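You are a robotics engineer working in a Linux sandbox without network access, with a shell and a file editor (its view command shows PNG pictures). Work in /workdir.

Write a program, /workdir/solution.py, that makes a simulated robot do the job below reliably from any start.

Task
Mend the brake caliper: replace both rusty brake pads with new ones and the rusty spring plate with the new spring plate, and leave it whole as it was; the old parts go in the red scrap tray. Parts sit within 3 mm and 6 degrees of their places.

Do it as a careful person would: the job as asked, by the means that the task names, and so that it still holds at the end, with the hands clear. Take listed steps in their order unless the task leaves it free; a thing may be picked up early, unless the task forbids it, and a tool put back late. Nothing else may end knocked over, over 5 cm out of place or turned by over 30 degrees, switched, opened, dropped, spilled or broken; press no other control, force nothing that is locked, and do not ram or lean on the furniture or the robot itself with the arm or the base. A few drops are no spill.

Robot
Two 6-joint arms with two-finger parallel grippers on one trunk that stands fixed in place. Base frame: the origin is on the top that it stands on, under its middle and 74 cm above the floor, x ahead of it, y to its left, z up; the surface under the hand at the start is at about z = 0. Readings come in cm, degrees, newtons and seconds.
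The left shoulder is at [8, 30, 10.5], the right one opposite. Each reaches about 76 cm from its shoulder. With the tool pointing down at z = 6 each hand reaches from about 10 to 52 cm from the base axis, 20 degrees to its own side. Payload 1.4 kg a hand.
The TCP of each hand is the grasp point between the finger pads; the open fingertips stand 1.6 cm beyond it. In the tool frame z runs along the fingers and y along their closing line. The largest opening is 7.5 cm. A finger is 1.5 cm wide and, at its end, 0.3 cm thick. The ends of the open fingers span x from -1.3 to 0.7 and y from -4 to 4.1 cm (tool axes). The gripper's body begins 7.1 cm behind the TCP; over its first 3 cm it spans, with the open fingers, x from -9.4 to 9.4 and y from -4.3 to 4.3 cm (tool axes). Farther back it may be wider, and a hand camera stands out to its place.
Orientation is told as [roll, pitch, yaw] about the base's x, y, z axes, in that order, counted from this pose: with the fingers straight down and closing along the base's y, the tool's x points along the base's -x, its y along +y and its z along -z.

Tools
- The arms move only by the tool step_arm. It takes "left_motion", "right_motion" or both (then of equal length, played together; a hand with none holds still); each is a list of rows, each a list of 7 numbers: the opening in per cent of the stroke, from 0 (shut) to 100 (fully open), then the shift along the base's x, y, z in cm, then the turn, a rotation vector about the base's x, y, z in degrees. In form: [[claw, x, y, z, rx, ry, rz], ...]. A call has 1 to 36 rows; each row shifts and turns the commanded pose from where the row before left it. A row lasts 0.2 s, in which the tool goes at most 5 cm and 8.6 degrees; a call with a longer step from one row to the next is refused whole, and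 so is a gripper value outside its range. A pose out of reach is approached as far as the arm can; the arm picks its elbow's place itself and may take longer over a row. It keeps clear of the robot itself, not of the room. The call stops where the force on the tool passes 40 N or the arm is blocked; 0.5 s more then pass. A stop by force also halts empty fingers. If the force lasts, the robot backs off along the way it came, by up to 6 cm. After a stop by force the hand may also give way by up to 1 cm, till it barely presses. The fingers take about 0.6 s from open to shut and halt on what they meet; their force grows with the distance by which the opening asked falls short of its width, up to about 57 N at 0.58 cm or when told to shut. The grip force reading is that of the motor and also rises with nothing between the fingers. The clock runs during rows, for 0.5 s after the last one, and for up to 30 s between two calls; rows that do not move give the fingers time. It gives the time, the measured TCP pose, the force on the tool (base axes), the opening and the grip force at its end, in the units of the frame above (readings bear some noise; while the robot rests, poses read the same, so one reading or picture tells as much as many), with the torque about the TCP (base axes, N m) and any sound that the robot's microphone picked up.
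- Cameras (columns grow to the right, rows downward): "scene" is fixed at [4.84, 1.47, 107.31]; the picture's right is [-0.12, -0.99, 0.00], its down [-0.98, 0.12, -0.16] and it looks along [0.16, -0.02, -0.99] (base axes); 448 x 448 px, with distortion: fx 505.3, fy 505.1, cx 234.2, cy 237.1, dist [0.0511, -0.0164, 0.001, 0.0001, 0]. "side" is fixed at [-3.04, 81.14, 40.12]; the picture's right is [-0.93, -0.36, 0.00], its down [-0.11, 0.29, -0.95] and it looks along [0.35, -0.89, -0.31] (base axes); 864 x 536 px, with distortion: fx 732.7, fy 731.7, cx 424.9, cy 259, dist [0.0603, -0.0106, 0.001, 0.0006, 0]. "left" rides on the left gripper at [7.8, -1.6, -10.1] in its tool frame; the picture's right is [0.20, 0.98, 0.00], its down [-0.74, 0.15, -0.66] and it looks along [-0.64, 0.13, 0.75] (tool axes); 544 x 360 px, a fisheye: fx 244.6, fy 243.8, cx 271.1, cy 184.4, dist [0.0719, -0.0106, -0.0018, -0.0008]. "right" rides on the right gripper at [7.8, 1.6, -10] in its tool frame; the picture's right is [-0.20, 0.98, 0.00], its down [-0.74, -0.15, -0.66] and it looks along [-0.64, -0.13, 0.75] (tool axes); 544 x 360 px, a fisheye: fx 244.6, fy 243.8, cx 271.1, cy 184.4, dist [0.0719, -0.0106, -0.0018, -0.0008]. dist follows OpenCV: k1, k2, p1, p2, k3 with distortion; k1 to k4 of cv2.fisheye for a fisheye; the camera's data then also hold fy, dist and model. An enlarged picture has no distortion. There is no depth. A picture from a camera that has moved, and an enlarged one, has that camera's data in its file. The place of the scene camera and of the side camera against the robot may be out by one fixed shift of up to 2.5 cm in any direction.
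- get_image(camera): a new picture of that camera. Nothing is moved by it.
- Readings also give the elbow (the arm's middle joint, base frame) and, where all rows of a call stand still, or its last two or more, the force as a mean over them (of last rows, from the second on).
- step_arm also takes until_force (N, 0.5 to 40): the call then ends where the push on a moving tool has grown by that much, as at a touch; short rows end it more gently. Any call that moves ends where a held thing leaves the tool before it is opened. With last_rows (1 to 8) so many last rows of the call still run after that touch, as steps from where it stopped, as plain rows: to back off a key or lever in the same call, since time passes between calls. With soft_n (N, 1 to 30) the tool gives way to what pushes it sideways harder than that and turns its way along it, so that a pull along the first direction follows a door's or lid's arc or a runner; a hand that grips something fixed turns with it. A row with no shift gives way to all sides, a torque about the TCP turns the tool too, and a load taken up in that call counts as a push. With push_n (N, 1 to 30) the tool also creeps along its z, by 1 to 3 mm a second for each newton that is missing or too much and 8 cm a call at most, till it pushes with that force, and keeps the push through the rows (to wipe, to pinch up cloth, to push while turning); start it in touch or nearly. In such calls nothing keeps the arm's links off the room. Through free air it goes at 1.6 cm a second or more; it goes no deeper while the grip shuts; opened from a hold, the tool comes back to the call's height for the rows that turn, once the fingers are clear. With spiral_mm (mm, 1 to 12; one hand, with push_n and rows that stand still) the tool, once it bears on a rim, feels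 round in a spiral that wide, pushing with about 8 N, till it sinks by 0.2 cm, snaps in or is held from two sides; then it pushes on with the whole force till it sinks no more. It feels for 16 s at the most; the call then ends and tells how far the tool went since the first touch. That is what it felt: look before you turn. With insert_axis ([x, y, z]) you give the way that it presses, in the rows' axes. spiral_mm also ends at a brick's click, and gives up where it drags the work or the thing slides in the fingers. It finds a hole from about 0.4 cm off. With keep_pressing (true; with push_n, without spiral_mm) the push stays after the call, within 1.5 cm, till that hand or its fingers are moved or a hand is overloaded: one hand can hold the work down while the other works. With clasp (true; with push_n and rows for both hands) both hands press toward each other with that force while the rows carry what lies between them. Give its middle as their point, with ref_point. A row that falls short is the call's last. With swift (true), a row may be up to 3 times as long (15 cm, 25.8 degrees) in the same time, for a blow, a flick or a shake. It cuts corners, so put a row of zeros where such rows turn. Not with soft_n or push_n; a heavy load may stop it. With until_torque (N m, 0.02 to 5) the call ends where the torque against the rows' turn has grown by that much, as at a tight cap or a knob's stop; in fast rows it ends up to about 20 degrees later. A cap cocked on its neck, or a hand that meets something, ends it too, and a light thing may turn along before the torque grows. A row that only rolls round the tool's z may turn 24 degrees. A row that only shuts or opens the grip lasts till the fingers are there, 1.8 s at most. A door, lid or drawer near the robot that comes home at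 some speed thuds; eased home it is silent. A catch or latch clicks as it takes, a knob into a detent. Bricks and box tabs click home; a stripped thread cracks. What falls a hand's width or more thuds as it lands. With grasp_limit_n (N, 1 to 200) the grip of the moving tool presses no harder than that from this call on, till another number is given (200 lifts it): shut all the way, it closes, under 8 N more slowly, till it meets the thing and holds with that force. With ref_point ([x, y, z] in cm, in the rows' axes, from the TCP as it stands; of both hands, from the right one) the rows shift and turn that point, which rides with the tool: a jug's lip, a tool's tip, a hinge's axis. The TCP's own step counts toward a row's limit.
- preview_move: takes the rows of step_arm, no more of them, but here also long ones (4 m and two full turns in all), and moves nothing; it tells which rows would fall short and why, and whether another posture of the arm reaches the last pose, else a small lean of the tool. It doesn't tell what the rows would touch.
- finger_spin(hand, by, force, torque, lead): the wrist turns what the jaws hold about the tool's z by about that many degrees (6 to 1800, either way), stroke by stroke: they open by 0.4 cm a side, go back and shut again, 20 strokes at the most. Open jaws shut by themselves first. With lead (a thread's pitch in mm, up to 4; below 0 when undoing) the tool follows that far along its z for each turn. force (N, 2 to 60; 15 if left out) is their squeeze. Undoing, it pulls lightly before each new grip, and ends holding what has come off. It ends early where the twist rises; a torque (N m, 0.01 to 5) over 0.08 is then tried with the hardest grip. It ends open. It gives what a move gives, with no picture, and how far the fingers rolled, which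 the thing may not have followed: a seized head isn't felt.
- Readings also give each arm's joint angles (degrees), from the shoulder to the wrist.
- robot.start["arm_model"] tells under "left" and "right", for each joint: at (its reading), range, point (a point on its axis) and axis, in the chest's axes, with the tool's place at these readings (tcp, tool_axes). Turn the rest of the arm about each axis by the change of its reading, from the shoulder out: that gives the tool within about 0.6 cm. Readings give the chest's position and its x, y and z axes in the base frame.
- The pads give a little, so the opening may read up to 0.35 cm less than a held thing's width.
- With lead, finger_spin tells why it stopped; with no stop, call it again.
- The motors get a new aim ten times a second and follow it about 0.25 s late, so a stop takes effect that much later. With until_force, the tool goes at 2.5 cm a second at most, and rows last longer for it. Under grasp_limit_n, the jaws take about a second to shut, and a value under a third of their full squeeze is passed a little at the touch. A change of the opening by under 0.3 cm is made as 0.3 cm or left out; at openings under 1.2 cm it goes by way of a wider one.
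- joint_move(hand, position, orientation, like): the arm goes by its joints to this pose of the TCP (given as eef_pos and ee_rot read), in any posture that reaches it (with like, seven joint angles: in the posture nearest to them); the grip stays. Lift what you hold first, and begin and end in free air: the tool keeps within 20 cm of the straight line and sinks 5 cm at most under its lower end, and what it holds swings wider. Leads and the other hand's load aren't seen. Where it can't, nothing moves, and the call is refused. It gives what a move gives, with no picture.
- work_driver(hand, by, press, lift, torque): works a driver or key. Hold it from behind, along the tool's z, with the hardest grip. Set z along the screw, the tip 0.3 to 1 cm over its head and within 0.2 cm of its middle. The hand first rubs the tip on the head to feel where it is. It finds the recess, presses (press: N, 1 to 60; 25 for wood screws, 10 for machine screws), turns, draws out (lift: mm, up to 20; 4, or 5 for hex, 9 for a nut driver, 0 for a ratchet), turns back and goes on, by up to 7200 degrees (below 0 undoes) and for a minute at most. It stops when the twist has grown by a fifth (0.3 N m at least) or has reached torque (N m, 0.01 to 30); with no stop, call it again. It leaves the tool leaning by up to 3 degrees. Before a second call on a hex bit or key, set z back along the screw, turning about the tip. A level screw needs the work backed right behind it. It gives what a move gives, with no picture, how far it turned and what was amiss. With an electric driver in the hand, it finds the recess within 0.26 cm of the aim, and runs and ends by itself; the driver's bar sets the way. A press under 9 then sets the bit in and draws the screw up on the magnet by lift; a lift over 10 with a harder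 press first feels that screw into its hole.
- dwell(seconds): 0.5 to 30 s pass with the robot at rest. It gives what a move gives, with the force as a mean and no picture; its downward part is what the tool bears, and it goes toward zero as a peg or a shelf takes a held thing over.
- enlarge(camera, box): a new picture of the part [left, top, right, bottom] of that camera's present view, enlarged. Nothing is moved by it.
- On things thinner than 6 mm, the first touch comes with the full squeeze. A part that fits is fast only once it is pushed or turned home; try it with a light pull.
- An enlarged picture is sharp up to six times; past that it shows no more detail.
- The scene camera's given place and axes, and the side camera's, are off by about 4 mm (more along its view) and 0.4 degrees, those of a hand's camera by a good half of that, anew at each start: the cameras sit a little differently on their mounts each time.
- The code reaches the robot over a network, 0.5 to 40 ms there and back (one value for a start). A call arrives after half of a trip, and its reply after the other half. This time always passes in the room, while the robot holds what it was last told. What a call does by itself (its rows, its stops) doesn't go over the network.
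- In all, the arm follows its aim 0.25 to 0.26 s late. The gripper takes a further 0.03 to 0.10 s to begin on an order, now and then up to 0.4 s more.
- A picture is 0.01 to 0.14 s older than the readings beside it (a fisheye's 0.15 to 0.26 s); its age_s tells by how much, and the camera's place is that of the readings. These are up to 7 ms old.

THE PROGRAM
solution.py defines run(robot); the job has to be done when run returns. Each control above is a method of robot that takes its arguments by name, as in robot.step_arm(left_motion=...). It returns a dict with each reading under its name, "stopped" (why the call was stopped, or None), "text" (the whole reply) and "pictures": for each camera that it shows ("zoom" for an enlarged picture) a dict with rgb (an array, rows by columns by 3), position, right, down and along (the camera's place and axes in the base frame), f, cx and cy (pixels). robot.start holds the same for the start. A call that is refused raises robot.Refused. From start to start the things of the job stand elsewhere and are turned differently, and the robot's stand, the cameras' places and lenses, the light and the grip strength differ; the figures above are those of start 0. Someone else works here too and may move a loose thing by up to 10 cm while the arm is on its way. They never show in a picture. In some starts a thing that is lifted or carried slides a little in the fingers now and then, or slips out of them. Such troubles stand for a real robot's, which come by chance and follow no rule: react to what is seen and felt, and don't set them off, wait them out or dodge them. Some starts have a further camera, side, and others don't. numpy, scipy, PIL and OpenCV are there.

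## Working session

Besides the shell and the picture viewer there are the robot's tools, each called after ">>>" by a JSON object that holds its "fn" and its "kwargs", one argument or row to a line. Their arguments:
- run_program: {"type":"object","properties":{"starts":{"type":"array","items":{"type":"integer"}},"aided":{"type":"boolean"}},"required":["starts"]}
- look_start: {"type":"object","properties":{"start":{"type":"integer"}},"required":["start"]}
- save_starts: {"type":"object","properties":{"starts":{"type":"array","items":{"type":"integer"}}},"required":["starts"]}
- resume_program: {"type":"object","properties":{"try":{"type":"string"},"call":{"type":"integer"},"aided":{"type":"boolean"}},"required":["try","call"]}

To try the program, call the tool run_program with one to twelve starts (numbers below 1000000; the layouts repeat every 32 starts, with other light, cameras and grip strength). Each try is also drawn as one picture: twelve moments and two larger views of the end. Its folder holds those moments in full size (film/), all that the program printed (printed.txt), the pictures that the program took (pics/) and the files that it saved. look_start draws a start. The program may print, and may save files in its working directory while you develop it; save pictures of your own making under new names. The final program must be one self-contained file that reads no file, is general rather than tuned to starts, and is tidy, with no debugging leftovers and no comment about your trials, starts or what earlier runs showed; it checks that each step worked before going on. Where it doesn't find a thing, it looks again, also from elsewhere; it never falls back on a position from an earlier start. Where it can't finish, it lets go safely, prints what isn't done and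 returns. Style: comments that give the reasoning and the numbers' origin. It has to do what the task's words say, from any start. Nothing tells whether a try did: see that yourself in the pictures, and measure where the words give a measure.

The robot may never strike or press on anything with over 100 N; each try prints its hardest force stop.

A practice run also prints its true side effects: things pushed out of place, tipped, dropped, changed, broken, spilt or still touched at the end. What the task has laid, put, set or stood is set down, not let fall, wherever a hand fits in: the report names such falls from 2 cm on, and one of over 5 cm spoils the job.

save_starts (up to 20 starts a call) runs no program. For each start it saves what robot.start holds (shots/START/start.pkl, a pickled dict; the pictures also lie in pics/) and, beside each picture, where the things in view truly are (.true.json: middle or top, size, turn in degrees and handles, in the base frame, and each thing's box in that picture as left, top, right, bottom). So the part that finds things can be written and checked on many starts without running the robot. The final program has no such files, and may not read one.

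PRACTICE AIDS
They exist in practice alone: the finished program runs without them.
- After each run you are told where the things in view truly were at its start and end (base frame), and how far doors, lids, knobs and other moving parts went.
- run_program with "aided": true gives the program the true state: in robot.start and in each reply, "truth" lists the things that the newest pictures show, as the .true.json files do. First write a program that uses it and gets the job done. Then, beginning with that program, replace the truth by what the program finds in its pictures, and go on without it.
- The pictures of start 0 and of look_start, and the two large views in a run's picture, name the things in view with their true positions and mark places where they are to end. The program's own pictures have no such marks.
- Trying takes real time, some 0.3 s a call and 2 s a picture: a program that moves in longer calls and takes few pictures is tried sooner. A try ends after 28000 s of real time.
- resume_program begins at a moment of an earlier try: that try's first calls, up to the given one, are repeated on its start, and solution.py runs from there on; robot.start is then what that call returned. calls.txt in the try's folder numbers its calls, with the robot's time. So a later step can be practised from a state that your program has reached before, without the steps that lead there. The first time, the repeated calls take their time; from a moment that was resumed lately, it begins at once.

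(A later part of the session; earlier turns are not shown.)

>>> {"fn": "run_program", "kwargs": {
  "starts": [224,225,227,230,232,235,237,240,243,247,249,253]
}}

```text
start 224: the program ran to its end; ended at 571 s after 469 calls; force stops 0; side effects: none; picture: runs/036_start224/film.png
truly, at the start (base frame, cm): new blue brake pad middle [41.1, 23.5, 4.8], turned -94.0 degrees; new blue brake pad middle [41.5, 29.1, 4.8], turned 86.0 degrees; new spring plate middle [16.6, 20.4, 1.7], turned 178.0 degrees; pad pin middle [27.7, 6.1, 8.4], turned -90.0 degrees; pad pin middle [35.3, 6.1, 8.4], turned -90.0 degrees; rusty brake pad middle [31.5, 5.2, 7.2], turned -90.0 degrees; rusty brake pad middle [31.5, 8.8, 7.2], turned 90.0 degrees; rusty spring plate middle [31.5, 7.0, 8.9], turned -90.0 degrees; red scrap tray inside top [35.0, -24.5, 0.4], turned -90.0 degrees; pad holder middle [41.3, 26.3, 1.2], turned -94.0 degrees; red scrap tray middle [35.0, -24.5, 1.8], turned -90.0 degrees; leaflet middle [62.5, 17.0, 13.3], turned -86.0 degrees; caliper brush middle [62.9, -35.5, 1.9], turned -81.0 degrees; caliper cleaner aerosol middle [67.0, 62.0, 10.0], turned -82.0 degrees
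truly, at the end (base frame, cm): new blue brake pad middle [31.6, 5.1, 7.2], turned -90.0 degrees; new blue brake pad middle [31.5, 8.8, 7.2], turned 90.0 degrees; new spring plate middle [31.4, 7.0, 8.9], turned 89.0 degrees; pad pin middle [27.7, 6.1, 8.4], turned 179.0 degrees; pad pin middle [35.3, 6.1, 8.4], turned 0.0 degrees; rusty brake pad middle [40.3, -30.0, 1.2], turned -91.0 degrees; rusty brake pad middle [29.8, -30.1, 1.2], turned 89.0 degrees; rusty spring plate middle [29.7, -16.8, 2.1], turned -97.0 degrees; red scrap tray inside top [35.0, -24.5, 0.4], turned -90.0 degrees; red scrap tray middle [35.0, -24.5, 1.8], turned -90.0 degrees; pad holder middle [41.3, 26.3, 1.2], turned -94.0 degrees
The caliper is mended, and the old parts are in the tray.

start 225: the program ran to its end; ended at 1058 s after 593 calls; force stops 1, the hardest at 40 N; side effects: none; picture: runs/036_start225/film.png
truly, at the start (base frame, cm): new blue brake pad middle [30.3, 31.2, 4.8], turned -59.0 degrees; new blue brake pad middle [27.5, 36.0, 4.8], turned 121.0 degrees; new spring plate middle [26.6, 52.0, 1.7], turned -5.0 degrees; pad pin middle [27.7, 6.1, 8.4], turned -90.0 degrees; pad pin middle [35.3, 6.1, 8.4], turned -90.0 degrees; rusty brake pad middle [31.5, 5.2, 7.2], turned -90.0 degrees; rusty brake pad middle [31.5, 8.8, 7.2], turned 90.0 degrees; rusty spring plate middle [31.5, 7.0, 8.9], turned -90.0 degrees; red scrap tray inside top [35.0, -24.5, 0.4], turned -90.0 degrees; red scrap tray middle [35.0, -24.5, 1.8], turned -90.0 degrees; pad holder middle [28.9, 33.6, 1.2], turned -59.0 degrees; leaflet middle [55.2, 16.2, 13.3], turned -77.0 degrees; caliper brush middle [62.9, -35.5, 1.9], turned -81.0 degrees; pad paste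 tub middle [66.0, 49.0, 2.8], turned -102.0 degrees; caliper cleaner aerosol middle [67.0, 62.0, 10.0], turned -82.0 degrees
truly, at the end (base frame, cm): new blue brake pad middle [31.5, 5.2, 7.2], turned -90.0 degrees; new blue brake pad middle [31.5, 8.8, 7.2], turned 90.0 degrees; new spring plate middle [31.5, 7.0, 8.9], turned -90.0 degrees; pad pin middle [27.7, 6.1, 8.4], turned -179.0 degrees; pad pin middle [35.3, 6.1, 8.4], turned -178.0 degrees; rusty brake pad middle [40.3, -30.0, 1.2], turned -91.0 degrees; rusty brake pad middle [29.8, -30.6, 1.2], turned 89.0 degrees; rusty spring plate middle [29.6, -16.7, 2.1], turned -96.0 degrees; red scrap tray inside top [35.0, -24.5, 0.4], turned -90.0 degrees; pad holder middle [28.9, 33.6, 1.2], turned -59.0 degrees; red scrap tray middle [35.0, -24.5, 1.8], turned -90.0 degrees
The caliper is mended, and the old parts are in the tray.

start 227: the program ran to its end; ended at 607 s after 489 calls; force stops 0; side effects: none; picture: runs/036_start227/film.png
truly, at the start (base frame, cm): new blue brake pad middle [19.8, -22.5, 4.8], turned -84.0 degrees; new blue brake pad middle [19.3, -16.9, 4.8], turned 96.0 degrees; new spring plate middle [17.9, 0.6, 1.7], turned 151.0 degrees; pad pin middle [36.5, -25.6, 8.4], turned -45.0 degrees; pad pin middle [41.8, -20.2, 8.4], turned -45.0 degrees; rusty brake pad middle [39.8, -23.6, 7.2], turned -45.0 degrees; rusty brake pad middle [37.2, -21.0, 7.2], turned 135.0 degrees; rusty spring plate middle [38.5, -22.3, 8.9], turned -45.0 degrees; red scrap tray inside top [63.3, -42.1, 0.4], turned -45.0 degrees; pad paste tub middle [33.2, 31.8, 2.8], turned -57.0 degrees; caliper cleaner aerosol middle [24.7, 41.7, 10.0], turned -37.0 degrees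; pad holder middle [19.6, -19.7, 1.2], turned -84.0 degrees; red scrap tray middle [63.3, -42.1, 1.8], turned -45.0 degrees; leaflet middle [59.7, -0.8, 13.3], turned -48.0 degrees
truly, at the end (base frame, cm): new blue brake pad middle [39.9, -23.5, 7.2], turned -45.0 degrees; new blue brake pad middle [37.2, -21.1, 7.2], turned 135.0 degrees; new spring plate middle [38.5, -22.2, 8.9], turned -45.0 degrees; pad pin middle [36.5, -25.6, 8.4], turned 46.0 degrees; pad pin middle [41.8, -20.2, 8.4], turned -144.0 degrees; rusty brake pad middle [70.9, -42.5, 1.2], turned -49.0 degrees; rusty brake pad middle [63.2, -50.2, 1.2], turned 131.0 degrees; rusty spring plate middle [54.3, -40.6, 2.1], turned -46.0 degrees; red scrap tray inside top [63.3, -42.1, 0.4], turned -45.0 degrees; caliper cleaner aerosol middle [24.7, 41.7, 10.0], turned -37.0 degrees; pad paste tub middle [33.2, 31.8, 2.8], turned -57.0 degrees; pad holder middle [19.5, -19.7, 1.2], turned -84.0 degrees
The caliper is mended, and the old parts are in the tray.

start 230: the program ran to its end; ended at 661 s after 483 calls; force stops 0; side effects: none; picture: runs/036_start230/film.png
truly, at the start (base frame, cm): new blue brake pad middle [36.5, 27.3, 4.8], turned -78.0 degrees; new blue brake pad middle [35.3, 32.8, 4.8], turned 102.0 degrees; new spring plate middle [47.0, 18.8, 1.7], turned -174.0 degrees; pad pin middle [27.7, 6.1, 8.4], turned -90.0 degrees; pad pin middle [35.3, 6.1, 8.4], turned -90.0 degrees; rusty brake pad middle [31.5, 5.2, 7.2], turned -90.0 degrees; rusty brake pad middle [31.5, 8.8, 7.2], turned 90.0 degrees; rusty spring plate middle [31.5, 7.0, 8.9], turned -90.0 degrees; red scrap tray inside top [35.0, -24.5, 0.4], turned -90.0 degrees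; pad holder middle [35.9, 30.0, 1.2], turned -78.0 degrees; red scrap tray middle [35.0, -24.5, 1.8], turned -90.0 degrees; caliper brush middle [62.9, -35.5, 1.9], turned -81.0 degrees; leaflet middle [62.4, 12.4, 13.3], turned -89.0 degrees; pad paste tub middle [66.0, 49.0, 2.8], turned -102.0 degrees; caliper cleaner aerosol middle [67.0, 62.0, 10.0], turned -82.0 degrees
truly, at the end (base frame, cm): new blue brake pad middle [31.6, 5.2, 7.2], turned -90.0 degrees; new blue brake pad middle [31.5, 8.8, 7.2], turned 90.0 degrees; new spring plate middle [31.6, 7.1, 8.9], turned 90.0 degrees; pad pin middle [27.7, 6.1, 8.4], turned -175.0 degrees; pad pin middle [35.3, 6.1, 8.4], turned -2.0 degrees; rusty brake pad middle [40.4, -30.3, 1.2], turned -90.0 degrees; rusty brake pad middle [30.1, -30.3, 1.2], turned 89.0 degrees; rusty spring plate middle [29.8, -17.1, 2.1], turned -95.0 degrees; red scrap tray inside top [35.0, -24.5, 0.4], turned -90.0 degrees; pad holder middle [35.9, 30.0, 1.2], turned -78.0 degrees; red scrap tray middle [35.0, -24.5, 1.8], turned -90.0 degrees
The caliper is mended, and the old parts are in the tray.

start 232: the program ran to its end; ended at 631 s after 270 calls; force stops 0; side effects: bp pin1 on the floor; picture: runs/036_start232/film.png
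truly, at the start (base frame, cm): new blue brake pad middle [19.8, -8.5, 4.8], turned -58.0 degrees; new blue brake pad middle [16.8, -3.7, 4.8], turned 122.0 degrees; new spring plate middle [11.0, 10.8, 1.7], turned 75.0 degrees; pad pin middle [36.5, -25.6, 8.4], turned -45.0 degrees; pad pin middle [41.8, -20.2, 8.4], turned -45.0 degrees; rusty brake pad middle [39.8, -23.6, 7.2], turned -45.0 degrees; rusty brake pad middle [37.2, -21.0, 7.2], turned 135.0 degrees; rusty spring plate middle [38.5, -22.3, 8.9], turned -45.0 degrees; red scrap tray inside top [63.3, -42.1, 0.4], turned -45.0 degrees; pad paste tub middle [33.2, 31.8, 2.8], turned -57.0 degrees; caliper cleaner aerosol middle [24.7, 41.7, 10.0], turned -37.0 degrees; red scrap tray middle [63.3, -42.1, 1.8], turned -45.0 degrees; leaflet middle [52.5, 4.2, 13.3], turned -46.0 degrees; pad holder middle [18.3, -6.1, 1.2], turned -58.0 degrees
truly, at the end (base frame, cm): new blue brake pad middle [19.8, -8.5, 4.8], turned -58.0 degrees; new blue brake pad middle [16.8, -3.7, 4.8], turned 122.0 degrees; new spring plate middle [11.0, 10.8, 1.7], turned 75.0 degrees; pad pin middle [31.1, -38.3, 0.5], turned -108.0 degrees; rusty brake pad middle [39.8, -23.6, 7.2], turned -45.0 degrees; rusty brake pad middle [37.2, -21.0, 7.2], turned 135.0 degrees; rusty spring plate middle [38.5, -22.3, 8.9], turned -45.0 degrees; red scrap tray inside top [63.3, -42.1, 0.4], turned -45.0 degrees; caliper cleaner aerosol middle [24.7, 41.7, 10.0], turned -37.0 degrees; pad paste tub middle [33.2, 31.8, 2.8], turned -57.0 degrees
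Gave up: there is no room to reach the pin.
Not done: take out a pin, scrap a rusty spring plate, scrap a rusty pad, scrap a rusty pad, fit a new pad, fit a new pad, fit a new spring plate, put back a pin, put back a pin.

start 235: the program ran to its end; ended at 678 s after 490 calls; force stops 0; side effects: none; picture: runs/036_start235/film.png
truly, at the start (base frame, cm): new blue brake pad middle [31.0, 21.7, 4.8], turned -84.0 degrees; new blue brake pad middle [30.4, 27.3, 4.8], turned 96.0 degrees; new spring plate middle [33.6, 44.8, 1.7], turned -59.0 degrees; pad pin middle [27.7, 6.1, 8.4], turned -90.0 degrees; pad pin middle [35.3, 6.1, 8.4], turned -90.0 degrees; rusty brake pad middle [31.5, 5.2, 7.2], turned -90.0 degrees; rusty brake pad middle [31.5, 8.8, 7.2], turned 90.0 degrees; rusty spring plate middle [31.5, 7.0, 8.9], turned -90.0 degrees; red scrap tray inside top [35.0, -24.5, 0.4], turned -90.0 degrees; red scrap tray middle [35.0, -24.5, 1.8], turned -90.0 degrees; pad holder middle [30.7, 24.5, 1.2], turned -84.0 degrees; leaflet middle [57.6, 21.1, 13.3], turned -93.0 degrees; caliper brush middle [62.9, -35.5, 1.9], turned -81.0 degrees; pad paste tub middle [66.0, 49.0, 2.8], turned -102.0 degrees; caliper cleaner aerosol middle [67.0, 62.0, 10.0], turned -82.0 degrees
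truly, at the end (base frame, cm): new blue brake pad middle [31.6, 5.2, 7.2], turned -90.0 degrees; new blue brake pad middle [31.5, 8.8, 7.2], turned 90.0 degrees; new spring plate middle [31.5, 7.1, 8.9], turned -90.0 degrees; pad pin middle [27.7, 6.1, 8.4], turned 1.0 degrees; pad pin middle [35.3, 6.1, 8.4], turned 0.0 degrees; rusty brake pad middle [40.4, -29.9, 1.2], turned -91.0 degrees; rusty brake pad middle [29.9, -30.2, 1.2], turned 89.0 degrees; rusty spring plate middle [29.5, -17.0, 2.1], turned -97.0 degrees; red scrap tray inside top [35.0, -24.5, 0.4], turned -90.0 degrees; pad holder middle [30.7, 24.5, 1.2], turned -84.0 degrees; red scrap tray middle [35.0, -24.5, 1.8], turned -90.0 degrees
The caliper is mended, and the old parts are in the tray.

start 237: the program ran to its end; ended at 560 s after 465 calls; force stops 0; side effects: none; picture: runs/036_start237/film.png
truly, at the start (base frame, cm): new blue brake pad middle [21.5, -16.1, 4.8], turned -43.0 degrees; new blue brake pad middle [17.4, -12.2, 4.8], turned 137.0 degrees; new spring plate middle [34.5, -6.3, 1.7], turned -51.0 degrees; pad pin middle [36.5, -25.6, 8.4], turned -45.0 degrees; pad pin middle [41.8, -20.2, 8.4], turned -45.0 degrees; rusty brake pad middle [39.8, -23.6, 7.2], turned -45.0 degrees; rusty brake pad middle [37.2, -21.0, 7.2], turned 135.0 degrees; rusty spring plate middle [38.5, -22.3, 8.9], turned -45.0 degrees; red scrap tray inside top [63.3, -42.1, 0.4], turned -45.0 degrees; pad paste tub middle [33.2, 31.8, 2.8], turned -57.0 degrees; caliper cleaner aerosol middle [24.7, 41.7, 10.0], turned -37.0 degrees; pad holder middle [19.5, -14.1, 1.2], turned -43.0 degrees; red scrap tray middle [63.3, -42.1, 1.8], turned -45.0 degrees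; leaflet middle [56.6, -0.1, 13.3], turned -43.0 degrees
truly, at the end (base frame, cm): new blue brake pad middle [39.9, -23.5, 7.2], turned -45.0 degrees; new blue brake pad middle [37.3, -21.0, 7.2], turned 135.0 degrees; new spring plate middle [38.7, -22.1, 8.9], turned -45.0 degrees; pad pin middle [36.5, -25.6, 8.4], turned -141.0 degrees; pad pin middle [41.8, -20.2, 8.4], turned 45.0 degrees; rusty brake pad middle [71.1, -41.5, 1.2], turned -43.0 degrees; rusty brake pad middle [63.9, -49.7, 1.2], turned 137.0 degrees; rusty spring plate middle [55.2, -40.2, 2.1], turned -30.0 degrees; red scrap tray inside top [63.3, -42.1, 0.4], turned -45.0 degrees; caliper cleaner aerosol middle [24.7, 41.7, 10.0], turned -37.0 degrees; pad paste tub middle [33.2, 31.8, 2.8], turned -57.0 degrees; pad holder middle [19.5, -14.1, 1.2], turned -43.0 degrees
The caliper is mended, and the old parts are in the tray.

start 240: the program ran to its end; ended at 900 s after 625 calls; force stops 0; side effects: none; picture: runs/036_start240/film.png
truly, at the start (base frame, cm): new blue brake pad middle [15.8, -9.5, 4.8], turned -61.0 degrees; new blue brake pad middle [13.1, -4.6, 4.8], turned 119.0 degrees; new spring plate middle [12.0, 19.0, 1.7], turned 114.0 degrees; pad pin middle [29.4, -25.6, 8.4], turned -45.0 degrees; pad pin middle [34.8, -20.2, 8.4], turned -45.0 degrees; rusty brake pad middle [32.8, -23.6, 7.2], turned -45.0 degrees; rusty brake pad middle [30.2, -21.0, 7.2], turned 135.0 degrees; rusty spring plate middle [31.5, -22.3, 8.9], turned -45.0 degrees; red scrap tray inside top [56.2, -42.1, 0.4], turned -45.0 degrees; pad paste tub middle [26.2, 31.8, 2.8], turned -57.0 degrees; caliper cleaner aerosol middle [17.7, 41.7, 10.0],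 turned -37.0 degrees; pad holder middle [14.5, -7.0, 1.2], turned -61.0 degrees; red scrap tray middle [56.2, -42.1, 1.8], turned -45.0 degrees; leaflet middle [58.1, -5.0, 13.3], turned -47.0 degrees; sleeve case middle [67.5, 46.5, 16.8], turned 140.0 degrees; sleeve case lid middle [66.5, 45.4, 22.3], turned to -0.0 degrees (shut 0.0, open 105.0)
truly, at the end (base frame, cm): new blue brake pad middle [32.7, -23.6, 7.2], turned -45.0 degrees; new blue brake pad middle [30.2, -21.0, 7.2], turned 135.0 degrees; new spring plate middle [31.4, -22.3, 8.9], turned -45.0 degrees; pad pin middle [29.4, -25.6, 8.4], turned 45.0 degrees; pad pin middle [34.8, -20.2, 8.4], turned -135.0 degrees; rusty brake pad middle [64.1, -42.0, 1.2], turned -45.0 degrees; rusty brake pad middle [56.1, -49.3, 1.2], turned 135.0 degrees; rusty spring plate middle [47.5, -40.9, 2.1], turned -45.0 degrees; red scrap tray inside top [56.2, -42.1, 0.4], turned -45.0 degrees; caliper cleaner aerosol middle [17.7, 41.7, 10.0], turned -37.0 degrees; pad paste tub middle [26.2, 31.8, 2.8], turned -57.0 degrees
truly, parts that move: sleeve case lid turns from 0 (shut) to 105 (open) degrees: -0 at the start, -0 to -0 on the way, -0 at the end
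The caliper is mended, and the old parts are in the tray.

start 243: the program ran to its end; ended at 556 s after 458 calls; force stops 0; side effects: none; picture: runs/036_start243/film.png
truly, at the start (base frame, cm): new blue brake pad middle [36.2, 27.4, 4.8], turned -101.0 degrees; new blue brake pad middle [37.3, 32.8, 4.8], turned 79.0 degrees; new spring plate middle [23.4, 37.5, 1.7], turned 13.0 degrees; pad pin middle [27.7, 6.1, 8.4], turned -90.0 degrees; pad pin middle [35.3, 6.1, 8.4], turned -90.0 degrees; rusty brake pad middle [31.5, 5.2, 7.2], turned -90.0 degrees; rusty brake pad middle [31.5, 8.8, 7.2], turned 90.0 degrees; rusty spring plate middle [31.5, 7.0, 8.9], turned -90.0 degrees; red scrap tray inside top [35.0, -24.5, 0.4], turned -90.0 degrees; pad holder middle [36.7, 30.1, 1.2], turned -101.0 degrees; red scrap tray middle [35.0, -24.5, 1.8], turned -90.0 degrees; caliper brush middle [62.9, -35.5, 1.9], turned -81.0 degrees; pad paste tub middle [66.0, 49.0, 2.8], turned -102.0 degrees; leaflet middle [61.8, 1.3, 13.3], turned -93.0 degrees; caliper cleaner aerosol middle [67.0, 62.0, 10.0], turned -82.0 degrees
truly, at the end (base frame, cm): new blue brake pad middle [31.6, 5.2, 7.2], turned -90.0 degrees; new blue brake pad middle [31.6, 8.8, 7.2], turned 90.0 degrees; new spring plate middle [31.5, 7.1, 8.9], turned -90.0 degrees; pad pin middle [27.7, 6.1, 8.4], turned 1.0 degrees; pad pin middle [35.3, 6.1, 8.4], turned 4.0 degrees; rusty brake pad middle [40.2, -29.9, 1.2], turned -91.0 degrees; rusty brake pad middle [30.0, -30.2, 1.2], turned 89.0 degrees; rusty spring plate middle [29.3, -16.9, 2.1], turned -95.0 degrees; red scrap tray inside top [35.0, -24.5, 0.4], turned -90.0 degrees; pad holder middle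 [36.8, 30.3, 1.2], turned -101.0 degrees; red scrap tray middle [35.0, -24.5, 1.8], turned -90.0 degrees
The caliper is mended, and the old parts are in the tray.

start 247: the program ran to its end; ended at 624 s after 483 calls; force stops 0; side effects: none; picture: runs/036_start247/film.png
truly, at the start (base frame, cm): new blue brake pad middle [27.4, 22.3, 4.8], turned -73.0 degrees; new blue brake pad middle [25.8, 27.7, 4.8], turned 107.0 degrees; new spring plate middle [32.4, 38.5, 1.7], turned 62.0 degrees; pad pin middle [27.7, 6.1, 8.4], turned -90.0 degrees; pad pin middle [35.3, 6.1, 8.4], turned -90.0 degrees; rusty brake pad middle [31.5, 5.2, 7.2], turned -90.0 degrees; rusty brake pad middle [31.5, 8.8, 7.2], turned 90.0 degrees; rusty spring plate middle [31.5, 7.0, 8.9], turned -90.0 degrees; red scrap tray inside top [35.0, -24.5, 0.4], turned -90.0 degrees; red scrap tray middle [35.0, -24.5, 1.8], turned -90.0 degrees; pad holder middle [26.6, 25.0, 1.2], turned -73.0 degrees; leaflet middle [58.4, 19.1, 13.3], turned -104.0 degrees; caliper brush middle [62.9, -35.5, 1.9], turned -81.0 degrees; pad paste tub middle [66.0, 49.0, 2.8], turned -102.0 degrees; caliper cleaner aerosol middle [67.0, 62.0, 10.0], turned -82.0 degrees
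truly, at the end (base frame, cm): new blue brake pad middle [31.4, 5.2, 7.2], turned -90.0 degrees; new blue brake pad middle [31.5, 8.8, 7.2], turned 90.0 degrees; new spring plate middle [31.4, 7.1, 8.9], turned -90.0 degrees; pad pin middle [27.7, 6.1, 8.4], turned -178.0 degrees; pad pin middle [35.3, 6.1, 8.4], turned 3.0 degrees; rusty brake pad middle [40.1, -29.8, 1.2], turned -91.0 degrees; rusty brake pad middle [29.9, -30.2, 1.2], turned 89.0 degrees; rusty spring plate middle [29.7, -17.0, 2.1], turned -94.0 degrees; red scrap tray inside top [35.0, -24.5, 0.4], turned -90.0 degrees; pad holder middle [26.6, 25.0, 1.2], turned -73.0 degrees; red scrap tray middle [35.0, -24.5, 1.8], turned -90.0 degrees
The caliper is mended, and the old parts are in the tray.

start 249: the program ran to its end; ended at 578 s after 457 calls; force stops 0; side effects: none; picture: runs/036_start249/film.png
truly, at the start (base frame, cm): new blue brake pad middle [15.5, -13.6, 4.8], turned -64.0 degrees; new blue brake pad middle [13.0, -8.6, 4.8], turned 116.0 degrees; new spring plate middle [8.7, 11.7, 1.7], turned 4.0 degrees; pad pin middle [36.5, -25.6, 8.4], turned -45.0 degrees; pad pin middle [41.8, -20.2, 8.4], turned -45.0 degrees; rusty brake pad middle [39.8, -23.6, 7.2], turned -45.0 degrees; rusty brake pad middle [37.2, -21.0, 7.2], turned 135.0 degrees; rusty spring plate middle [38.5, -22.3, 8.9], turned -45.0 degrees; red scrap tray inside top [63.3, -42.1, 0.4], turned -45.0 degrees; pad paste tub middle [33.2, 31.8, 2.8], turned -57.0 degrees; caliper cleaner aerosol middle [24.7, 41.7, 10.0], turned -37.0 degrees; leaflet middle [51.5, -0.7, 13.3], turned -34.0 degrees; red scrap tray middle [63.3, -42.1, 1.8], turned -45.0 degrees; pad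 holder middle [14.2, -11.1, 1.2], turned -64.0 degrees; sleeve case middle [74.6, 46.5, 16.8], turned 140.0 degrees; sleeve case lid middle [73.6, 45.4, 22.3], turned to -0.0 degrees (shut 0.0, open 105.0)
truly, at the end (base frame, cm): new blue brake pad middle [39.8, -23.6, 7.2], turned -45.0 degrees; new blue brake pad middle [37.3, -21.0, 7.2], turned 135.0 degrees; new spring plate middle [38.5, -22.3, 8.9], turned 135.0 degrees; pad pin middle [36.5, -25.6, 8.4], turned -134.0 degrees; pad pin middle [41.8, -20.2, 8.4], turned -133.0 degrees; rusty brake pad middle [70.9, -42.6, 1.2], turned -48.0 degrees; rusty brake pad middle [63.6, -50.0, 1.2], turned 132.0 degrees; rusty spring plate middle [54.1, -40.4, 2.1], turned -44.0 degrees; red scrap tray inside top [63.3, -42.1, 0.4], turned -45.0 degrees; caliper cleaner aerosol middle [24.7, 41.7, 10.0], turned -37.0 degrees; pad paste tub middle [33.2, 31.8, 2.8], turned -57.0 degrees
truly, parts that move: sleeve case lid turns from 0 (shut) to 105 (open) degrees: -0 at the start, -0 to -0 on the way, -0 at the end
The caliper is mended, and the old parts are in the tray.

start 253: the program ran to its end; ended at 565 s after 463 calls; force stops 0; side effects: none; picture: runs/036_start253/film.png
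truly, at the start (base frame, cm): new blue brake pad middle [39.3, 19.9, 4.8], turned -108.0 degrees; new blue brake pad middle [41.0, 25.2, 4.8], turned 72.0 degrees; new spring plate middle [47.7, 43.4, 1.7], turned 46.0 degrees; pad pin middle [27.7, 6.1, 8.4], turned -90.0 degrees; pad pin middle [35.3, 6.1, 8.4], turned -90.0 degrees; rusty brake pad middle [31.5, 5.2, 7.2], turned -90.0 degrees; rusty brake pad middle [31.5, 8.8, 7.2], turned 90.0 degrees; rusty spring plate middle [31.5, 7.0, 8.9], turned -90.0 degrees; red scrap tray inside top [35.0, -24.5, 0.4], turned -90.0 degrees; pad holder middle [40.1, 22.5, 1.2], turned -108.0 degrees; red scrap tray middle [35.0, -24.5, 1.8], turned -90.0 degrees; caliper brush middle [62.9, -35.5, 1.9], turned -81.0 degrees; leaflet middle [60.6, 9.5, 13.3], turned -91.0 degrees; pad paste tub middle [66.0, 49.0, 2.8], turned -102.0 degrees; caliper cleaner aerosol middle [67.0, 62.0, 10.0], turned -82.0 degrees
truly, at the end (base frame, cm): new blue brake pad middle [31.5, 5.2, 7.2], turned -90.0 degrees; new blue brake pad middle [31.4, 8.8, 7.2], turned 90.0 degrees; new spring plate middle [31.4, 7.0, 8.9], turned -90.0 degrees; pad pin middle [27.7, 6.1, 8.4], turned -174.0 degrees; pad pin middle [35.3, 6.1, 8.4], turned 2.0 degrees; rusty brake pad middle [40.4, -30.0, 1.2], turned -91.0 degrees; rusty brake pad middle [29.7, -30.4, 1.2], turned 89.0 degrees; rusty spring plate middle [29.6, -17.0, 2.1], turned -93.0 degrees; red scrap tray inside top [35.0, -24.5, 0.4], turned -90.0 degrees; red scrap tray middle [35.0, -24.5, 1.8], turned -90.0 degrees; pad holder middle [40.1, 22.5, 1.2], turned -108.0 degrees
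The caliper is mended, and the old parts are in the tray.
```

```bash
cd /workdir; grep -n "=====\|TROUBLE\|>>\|agree\|hold\|L0" runs/036_start232/log.txt | sed -n 1,80p | cut -c1-220
```

```text
1:===== seek caliper #4 7s
6:===== calibrate #8 26s
32:===== seek tray pad holder new spring plate #42 134s
56:  -> [('tray', [62.5, -42.3, 0.2], 135), ('pad holder', [17.3, -5.9, -0.1], -57), ('new spring plate', [10.1, 11.2, 0.1], -105)] [[-0.7, 1.0, -1.2], [-1.1, 0.8, -1.6]]
57:===== remove_pin pin #69 249s
77:   >> heard: pop
83:===== lay_down  #94 283s
93:===== remove_pin pin #104 300s
113:   >> heard: pop
120:===== lay_down  #129 334s
128:   >> heard: thud
129:   >> heard: thud
132:TROUBLE the pin did not stay where it was put @remove_pin,g,lay_down,set_down #141
133:===== withdraw #141 358s
134:===== relocate pin #141 358s
138:  L040_PIN close [  9.   -54.     0.49] 3 truth []
139:     agree 0.08 [  7.37 -46.41  -0.03] up [-0.   -0.37 -0.93] apart 1.17 17s
143:  L041_PIN wide [  9.   -54.     0.49] 3 truth []
147:  L045_PIN close [  8.35 -24.92   6.89] 0 truth []
151:  L046_PIN close [ 10.  -49.5] 3 truth []
152:     agree 0.07 [ 11.24 -50.17  -0.09] up [ 0.    0.04 -1.  ] apart 1.20 15s
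156:  L047_PIN close [  6.12 -42.13  23.87] 3 truth []
157:     agree 0.11 [  7.3  -33.01   2.02] up [ 0.36  0.79 -0.5 ] apart 0.99 12s
161:  L048_PIN close [  0.52 -46.22  28.09] 3 truth []
162:     agree 0.09 [  0.35 -39.45  -0.71] up [-0.01 -0.88  0.47] apart 0.75 13s
166:  L049_PIN close [ 40.82 -20.1    8.48] 3 truth []
167:     agree 0.23 [ 32.84 -25.21   6.12] up [ 0.44 -0.32 -0.84] apart 0.54 19s
170:  L051_PIN close [  5.83 -30.26   9.91] 0 truth []
172:  L053_PIN close [ 13.94 -34.     2.54] 0 truth []
173:  L054_PIN close [ 11.  -38.5] 0 truth []
178:  L056_PIN close [ 23.  -42.5] 3 truth []
179:     agree 0.56 [ 30.05 -38.4    0.63] up [ 0.03 -0.03  1.  ] apart 1.17 9s
181:===== remove_pin pin #209 641s
182:===== pick pin  #209 641s
183:TROUBLE there is no room to reach the pin @pick,handhold,handhold,first #209
184:===== withdraw #209 642s
185:===== relocate pin #209 642s
190:  L058_PIN close [ 30.05 -38.4    0.49] 3 truth []
191:     agree 0.56 [ 30.03 -38.37   0.68] up [ 0.04 -0.02  1.  ] apart 1.17 5s
193:===== remove_pin pin #219 670s
194:===== pick pin  #219 670s
195:TROUBLE there is no room to reach the pin @pick,handhold,handhold,first #219
196:===== withdraw #219 672s
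197:===== relocate pin #219 672s
202:  L060_PIN close [ 30.03 -38.37   0.49] 3 truth []
203:     agree 0.55 [ 30.07 -38.36   0.7 ] up [ 0.04 -0.01  1.  ] apart 1.17 5s
205:===== remove_pin pin #229 699s
206:===== pick pin  #229 699s
207:TROUBLE there is no room to reach the pin @pick,handhold,handhold,first #229
208:===== withdraw #229 700s
209:===== relocate pin #229 700s
214:  L062_PIN close [ 30.07 -38.36   0.49] 3 truth []
215:     agree 0.57 [ 30.07 -38.35   0.71] up [ 0.04 -0.98 -0.19] apart 1.17 4s
217:===== remove_pin pin #239 726s
218:===== pick pin  #239 726s
219:TROUBLE there is no room to reach the pin @pick,handhold,handhold,first #239
220:===== withdraw #239 727s
221:===== relocate pin #239 727s
226:  L064_PIN close [ 30.07 -38.35   0.49] 3 truth []
227:     agree 0.53 [ 30.06 -38.37   0.66] up [ 0.04 -0.01  1.  ] apart 1.17 4s
229:===== remove_pin pin #249 754s
230:===== pick pin  #249 754s
231:TROUBLE there is no room to reach the pin @pick,handhold,handhold,first #249
232:===== withdraw #249 755s
233:===== relocate pin #249 755s
238:  L066_PIN close [ 30.06 -38.37   0.49] 3 truth []
239:     agree 0.55 [ 30.07 -38.36   0.7 ] up [ 0.04 -0.    1.  ] apart 1.17 6s
241:===== remove_pin pin #259 782s
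242:===== pick pin  #259 782s
243:TROUBLE there is no room to reach the pin @pick,handhold,handhold,first #259
244:===== withdraw #259 783s
245:===== relocate pin #259 783s
250:  L068_PIN close [ 30.07 -38.36   0.49] 3 truth []
251:     agree 0.54 [ 30.09 -38.34   0.7 ] up [ 0.04 -0.01  1.  ] apart 1.17 4s
253:===== remove_pin pin #269 810s
254:===== pick pin  #269 810s
255:TROUBLE there is no room to reach the pin @pick,handhold,handhold,first #269
256:===== stand_back #269 811s
257:===== withdraw #269 811s
```

```bash
cd /workdir; for s in 225 240; do echo == $s; grep -n "TROUBLE\|>>.*\(left the\|stop\|thud\)\|agree\|hold \|=====" runs/036_start$s/log.txt | cut -c1-200 | tail -45; done; for s in 224 227 230 235 237 243 247 249 253; do echo == $s; grep -n "TROUBLE" runs/036_start$s/log.txt | cut -c1-200; done
```

```text
== 225
640:   >> stops so far: 1, the hardest at 40 N
642:   >> stops so far: 1, the hardest at 40 N
644:   >> stops so far: 1, the hardest at 40 N
646:   >> stops so far: 1, the hardest at 40 N
649:   >> stops so far: 1, the hardest at 40 N
651:   >> stops so far: 1, the hardest at 40 N
653:   >> stops so far: 1, the hardest at 40 N
655:   >> stops so far: 1, the hardest at 40 N
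657:   >> stops so far: 1, the hardest at 40 N
659:   >> stops so far: 1, the hardest at 40 N
661:   >> stops so far: 1, the hardest at 40 N
663:   >> stops so far: 1, the hardest at 40 N
665:   >> stops so far: 1, the hardest at 40 N
667:   >> stops so far: 1, the hardest at 40 N
669:   >> stops so far: 1, the hardest at 40 N
671:   >> stops so far: 1, the hardest at 40 N
673:   >> stops so far: 1, the hardest at 40 N
675:   >> stops so far: 1, the hardest at 40 N
677:   >> stops so far: 1, the hardest at 40 N
679:   >> stops so far: 1, the hardest at 40 N
681:   >> stops so far: 1, the hardest at 40 N
683:   >> stops so far: 1, the hardest at 40 N
685:   >> stops so far: 1, the hardest at 40 N
687:   >> stops so far: 1, the hardest at 40 N
689:   >> stops so far: 1, the hardest at 40 N
691:   >> stops so far: 1, the hardest at 40 N
693:   >> stops so far: 1, the hardest at 40 N
695:   >> stops so far: 1, the hardest at 40 N
697:   >> stops so far: 1, the hardest at 40 N
699:   >> stops so far: 1, the hardest at 40 N
701:   >> stops so far: 1, the hardest at 40 N
703:   >> stops so far: 1, the hardest at 40 N
705:   >> stops so far: 1, the hardest at 40 N
707:   >> stops so far: 1, the hardest at 40 N
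709:   >> stops so far: 1, the hardest at 40 N
712:   >> stops so far: 1, the hardest at 40 N
714:   >> stops so far: 1, the hardest at 40 N
716:   >> stops so far: 1, the hardest at 40 N
718:   >> stops so far: 1, the hardest at 40 N
720:   >> stops so far: 1, the hardest at 40 N
721:   >> stops so far: 1, the hardest at 40 N
723:   >> stops so far: 1, the hardest at 40 N
725:===== stand_back #592 1439s
726:===== withdraw #592 1439s
727:   >> stops so far: 1, the hardest at 40 N
== 240
369:===== pick new spring plate  #378 765s
370:  hold wanted 1.6 tip [0.  0.  1.9] dir [ 0.37  0.   -0.93] world dir [-0.15  0.34 -0.93] x [ 0.36 -0.85 -0.37] 0s
379:TROUBLE the fingers met something at the new spring plate @fetch,g,pick,close_on #387
380:===== withdraw #387 778s
381:===== relocate new spring plate #387 778s
386:     agree 0.54 [13.7  19.17  1.94] up [ 0.01 -0.01  1.  ] apart 0.69 5s
388:===== fit_spring new spring plate #396 803s
389:===== pick new spring plate  #396 803s
390:  hold wanted 1.6 tip [0.  0.  1.9] dir [ 0.37  0.   -0.93] world dir [-0.15  0.34 -0.93] x [ 0.36 -0.85 -0.37] 0s
399:TROUBLE the fingers met something at the new spring plate @fetch,g,pick,close_on #405
400:===== withdraw #405 817s
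401:===== relocate new spring plate #405 818s
406:     agree 0.53 [13.7  19.17  1.95] up [ 0.01 -0.01  1.  ] apart 0.68 5s
408:===== fit_spring new spring plate #414 842s
409:===== pick new spring plate  #414 842s
410:  hold wanted 1.6 tip [0.  0.  1.9] dir [ 0.37  0.   -0.93] world dir [-0.15  0.34 -0.93] x [ 0.36 -0.85 -0.37] 0s
419:TROUBLE the fingers met something at the new spring plate @fetch,g,pick,close_on #423
420:===== withdraw #423 855s
421:===== relocate new spring plate #423 855s
426:     agree 0.53 [13.73 19.18  1.96] up [ 0.01 -0.01  1.  ] apart 0.68 5s
428:===== fit_spring new spring plate #432 880s
429:===== pick new spring plate  #432 880s
430:  hold wanted 1.6 tip [0.  0.  1.9] dir [ 0.37  0.   -0.93] world dir [-0.15  0.34 -0.93] x [ 0.36 -0.85 -0.37] 0s
439:TROUBLE the fingers met something at the new spring plate @fetch,g,pick,close_on #441
440:===== withdraw #441 894s
442:===== relocate new spring plate #442 894s
447:     agree 0.54 [13.7  19.18  1.94] up [ 0.01 -0.01  1.  ] apart 0.68 5s
449:===== fit_spring new spring plate #451 919s
450:===== pick new spring plate  #451 919s
451:  hold wanted 1.6 tip [0.  0.  1.9] dir [ 0.31  0.   -0.95] world dir [-0.12  0.28 -0.95] x [ 0.37 -0.88 -0.31] 0s
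460:TROUBLE the fingers met something at the new spring plate @fetch,g,pick,close_on #460
461:===== withdraw #460 932s
463:===== relocate new spring plate #461 933s
468:     agree 0.53 [13.7  19.17  1.95] up [ 0.01 -0.01  1.  ] apart 0.69 5s
470:===== fit_spring new spring plate #470 957s
471:===== pick new spring plate  #470 957s
472:  hold wanted 1.6 tip [0.  0.  1.9] dir [ 0.37  0.   -0.93] world dir [-0.15  0.34 -0.93] x [ 0.36 -0.85 -0.37] 0s
511:===== fit_pin pin #512 1029s
512:===== pick pin  #512 1029s
513:  hold wanted 1.26 tip [ 1.46  0.   -0.5 ] dir [ 0.12  0.   -0.99] world dir [ 0.11  0.13 -0.98] x [-0.63 -0.75 -0.17] 0s
569:===== fit_pin pin #569 1101s
570:===== pick pin  #569 1101s
571:  hold wanted 1.26 tip [ 1.46  0.   -0.5 ] dir [ 0.12  0.   -0.99] world dir [ 0.15 -0.08 -0.98] x [-0.86  0.47 -0.17] 0s
624:===== stand_back #624 1165s
625:===== withdraw #624 1165s
== 224
== 227
== 230
== 235
== 237
== 243
== 247
== 249
== 253
```

```bash
cd /workdir; sed -n 1,135p runs/036_start232/log.txt | cut -c1-170 | grep -v "glide\|travel\|drive" | head -100; ls runs/036_start232 | head -80 | tr '\n' ' '
```

```text
===== seek caliper #4 7s
  f001_view
  f002_CALIPER SWEEP scene [ 39. -21.] 0.38 576 [ 38.21 -23.07   1.24] yaw 135 tilt 1 11.4s
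     bareness 0.63
  -> [('caliper', [38.2, -23.1, 1.2], 135)] [[0.0, 0.0, 0.0], [0.0, 0.0, 0.0]]
===== calibrate #8 26s
  f003_CALIPER SWEEP hand [ 38.21 -23.07] 0.50 703 [ 39.24 -21.61   0.07] yaw -42 tilt 2 22.8s
  f004_CALIPER sight_caliper 0.49 767 [-0.01 -0.01  0.03  0.02  0.01 -0.02]
  f005_CALIPER sight_caliper 0.54 709 [-0.15  0.25 -0.   -0.27  1.09 -0.13]
  f006_CALIPER sight_caliper 0.51 750 [-0.07  0.18 -0.17  0.19 -0.   -0.06]
  f007_CALIPER sight_caliper 0.44 727 [ 0.01  0.05  0.09  0.42 -0.23 -0.25]
  f008_CALIPER sight_caliper 0.55 707 [ 0.23  0.09 -0.05  0.19 -0.41  0.16]
  f009_CALIPER sight_caliper 0.52 815 [-0.06  0.05  0.04  0.03 -0.16 -0.28]
  f010_CALIPER sight_caliper 0.48 725 [ 0.09  0.   -0.   -0.15 -0.2  -0.08]
  f011_CALIPER sight_caliper 0.52 694 [ 0.01  0.02 -0.01 -0.01  0.04  0.1 ]
  f012_CALIPER sight_caliper 0.46 737 [-0.03 -0.   -0.   -0.09  0.18  0.17]
  f013_CALIPER sight_caliper 0.46 670 [ 0.01 -0.01  0.03 -0.1  -0.05 -0.06]
  f014_CALIPER SWEEP scene [ 37.53 -22.18] 0.37 555 [ 38.23 -23.1    1.23] yaw -45 tilt 1 10.2s
  f015_CALIPER SWEEP side [ 37.53 -22.18] 0.57 610 [ 38.56 -23.01   1.58] yaw -45 tilt 0 11.4s
  -> [('caliper', [37.5, -22.2, 0.0], -45)] [[-0.7, 1.0, -1.2], [-1.1, 0.8, -1.6]]
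===== seek tray pad holder new spring plate #42 134s
  f016_view
  f017_TRAY SWEEP scene [ 69.  -42.5] 0.42 202 [ 63.07 -42.91  -0.18] yaw 134 tilt 0 12.6s
     bareness 0.75
  f018_HOLDER SWEEP scene [19.  -3.5] 0.49 574 [17.27 -5.83  0.11] yaw -58 tilt 0 10.4s
     bareness 0.85
  f019_NEW_SPRING SWEEP scene [ 9.5 11.5] 0.53 317 [10.11 11.21  0.08] yaw -105 tilt 0 18.3s
     bareness 0.96
  f020_view
  f021_view
  f022_view
  f023_view
  f024_view
  f025_view
  f026_TRAY SWEEP hand [ 63.07 -42.9 ] 0.74 323 [ 62.46 -42.35   0.25] yaw 135 tilt 0 9.2s
  f027_HOLDER SWEEP hand [17.27 -5.84] 0.60 926 [17.25 -5.91 -0.13] yaw -57 tilt 0 6.3s
  -> [('tray', [62.5, -42.3, 0.2], 135), ('pad holder', [17.3, -5.9, -0.1], -57), ('new spring plate', [10.1, 11.2, 0.1], -105)] [[-0.7, 1.0, -1.2], [-1.1, 0.8, -1.6]]
===== remove_pin pin #69 249s
  f028_CALIPER sight_caliper 0.56 517 [ 0.04 -0.01 -0.   -0.23 -0.44  0.13]
    close_on  push   T [ 5.32 -3.91 10.18] e [-0.05 -0.11 -0.01] [-0.2  0.2 -0.1] f [4. 3. 0.] w 3.02  #76
    close_on  push   T [ 5.27 -3.9   9.16] e [-0.01 -0.1  -0.01] [-0.2  0.1  0. ] f [2. 1. 3.] w 3.02  #77
   >> heard: pop
  f029_PIN <genexpr> 0.54 339 [ 0.19  0.   -0.16 -0.    4.07  0.15]
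  f030_PIN <genexpr> 0.60 344 [ 0.1  -0.03 -0.19  0.   -0.75  0.1 ]
  grip change [-0.05 -0.02  0.19 -0.03  7.25 -0.1 ]
===== lay_down  #94 283s
  f031_PIN <genexpr> 0.55 344 [ 0.05 -0.02 -0.04 -0.   -0.97 -0.04]
  f032_PIN <genexpr> 0.56 344 [ 0.11 -0.03  0.12  0.01  6.37  0.03]
  grip change NOT SEEN
    set_down  push   H [  9.34 -15.93   1.68] e [-0.04  0.02  0.03] [-0.   0.3 -0.1] f [-0. -1.  2.] w 1.15  #99
    set_down  push   H [  9.33 -15.9    1.14] e [-0.05  0.04  0.09] [-0.1  0.2 -0. ] f [-0. -1.  2.] w 1.15  #100
  f033_PIN sight 0.62 270 [-0.13  0.71  0.07  0.09 -0.06  1.97]
===== remove_pin pin #104 300s
  f034_CALIPER sight_caliper 0.41 795 [-0.03 -0.05 -0.    0.17  0.76 -0.11]
    close_on  push   T [ 5.32  3.51 10.14] e [-0.03  0.   -0.02] [-0.1  0.2 -0.1] f [-0. -1.  3.] w 2.95  #109
    close_on  push   T [5.22 3.65 9.25] e [-0.06 -0.03  0.09] [-0.2  0.2  0.1] f [-0. -1.  3.] w 2.95  #110
   >> heard: pop
  f035_PIN <genexpr> 0.48 338 [ 0.02 -0.    0.12  0.    3.11  0.  ]
  f036_PIN <genexpr> 0.63 341 [ 0.05 -0.02 -0.16  0.   -1.35  0.05]
  f037_PIN <genexpr> 0.64 340 [ 0.04 -0.02 -0.36  0.   -9.08  0.02]
  grip change [-0.01 -0.02  0.14 -0.01  6.92 -0.02]
===== lay_down  #129 334s
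  f038_PIN <genexpr> 0.70 338 [ 0.09  0.02 -0.07  0.   -0.88 -0.07]
  grip change NOT SEEN
    set_down  push   H [  4.86 -44.57   1.66] e [0.06 0.02 0.  ] [ 0.2  0.2 -0.1] f [ 0. -1.  2.] w 1.15  #136
    set_down  push   H [  4.79 -44.53   0.88] e [-0.01  0.07 -0.17] [ 0.3  0.2 -0. ] f [ 3. -2.  0.] w 1.15  #137
   >> heard: thud
   >> heard: thud
  f039_PIN sight 0.02 261 [-1.19  1.65  0.05  0.33  0.    6.72]
TROUBLE the pin did not stay where it was put @remove_pin,g,lay_down,set_down #141
===== withdraw #141 358s
===== relocate pin #141 358s
L040_PIN.jpg L040_PIN.pkl L041_PIN.jpg L041_PIN.pkl L045_PIN.pkl L046_PIN.jpg L046_PIN.pkl L047_PIN.jpg L047_PIN.pkl L048_PIN.jpg L048_PIN.pkl L049_PIN.jpg L049_PIN.pkl L051_PIN.pkl L053_PIN.pkl L054_PIN.pkl L056_PIN.jpg L056_PIN.pkl L058_PIN.jpg L058_PIN.pkl L060_PIN.jpg L060_PIN.pkl L062_PIN.jpg L062_PIN.pkl L064_PIN.jpg L064_PIN.pkl L066_PIN.jpg L066_PIN.pkl L068_PIN.jpg L068_PIN.pkl calls.txt f001_view.jpg f001_view.pkl f002_CALIPER.jpg f002_CALIPER.pkl f003_CALIPER.jpg f003_CALIPER.pkl f004_CALIPER.jpg f004_CALIPER.pkl f005_CALIPER.jpg f005_CALIPER.pkl f006_CALIPER.jpg f006_CALIPER.pkl f007_CALIPER.jpg f007_CALIPER.pkl f008_CALIPER.jpg f008_CALIPER.pkl f009_CALIPER.jpg f009_CALIPER.pkl f010_CALIPER.jpg f010_CALIPER.pkl f011_CALIPER.jpg f011_CALIPER.pkl f012_CALIPER.jpg f012_CALIPER.pkl f013_CALIPER.jpg f013_CALIPER.pkl f014_CALIPER.jpg f014_CALIPER.pkl f015_CALIPER.jpg f015_CALIPER.pkl f016_view.jpg f016_view.pkl f017_TRAY.jpg f017_TRAY.pkl f018_HOLDER.jpg f018_HOLDER.pkl f019_NEW_SPRING.jpg f019_NEW_SPRING.pkl f020_view.jpg f020_view.pkl f021_view.jpg f021_view.pkl f022_view.jpg f022_view.pkl f023_view.jpg f023_view.pkl f024_view.jpg f024_view.pkl f025_view.jpg 
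```

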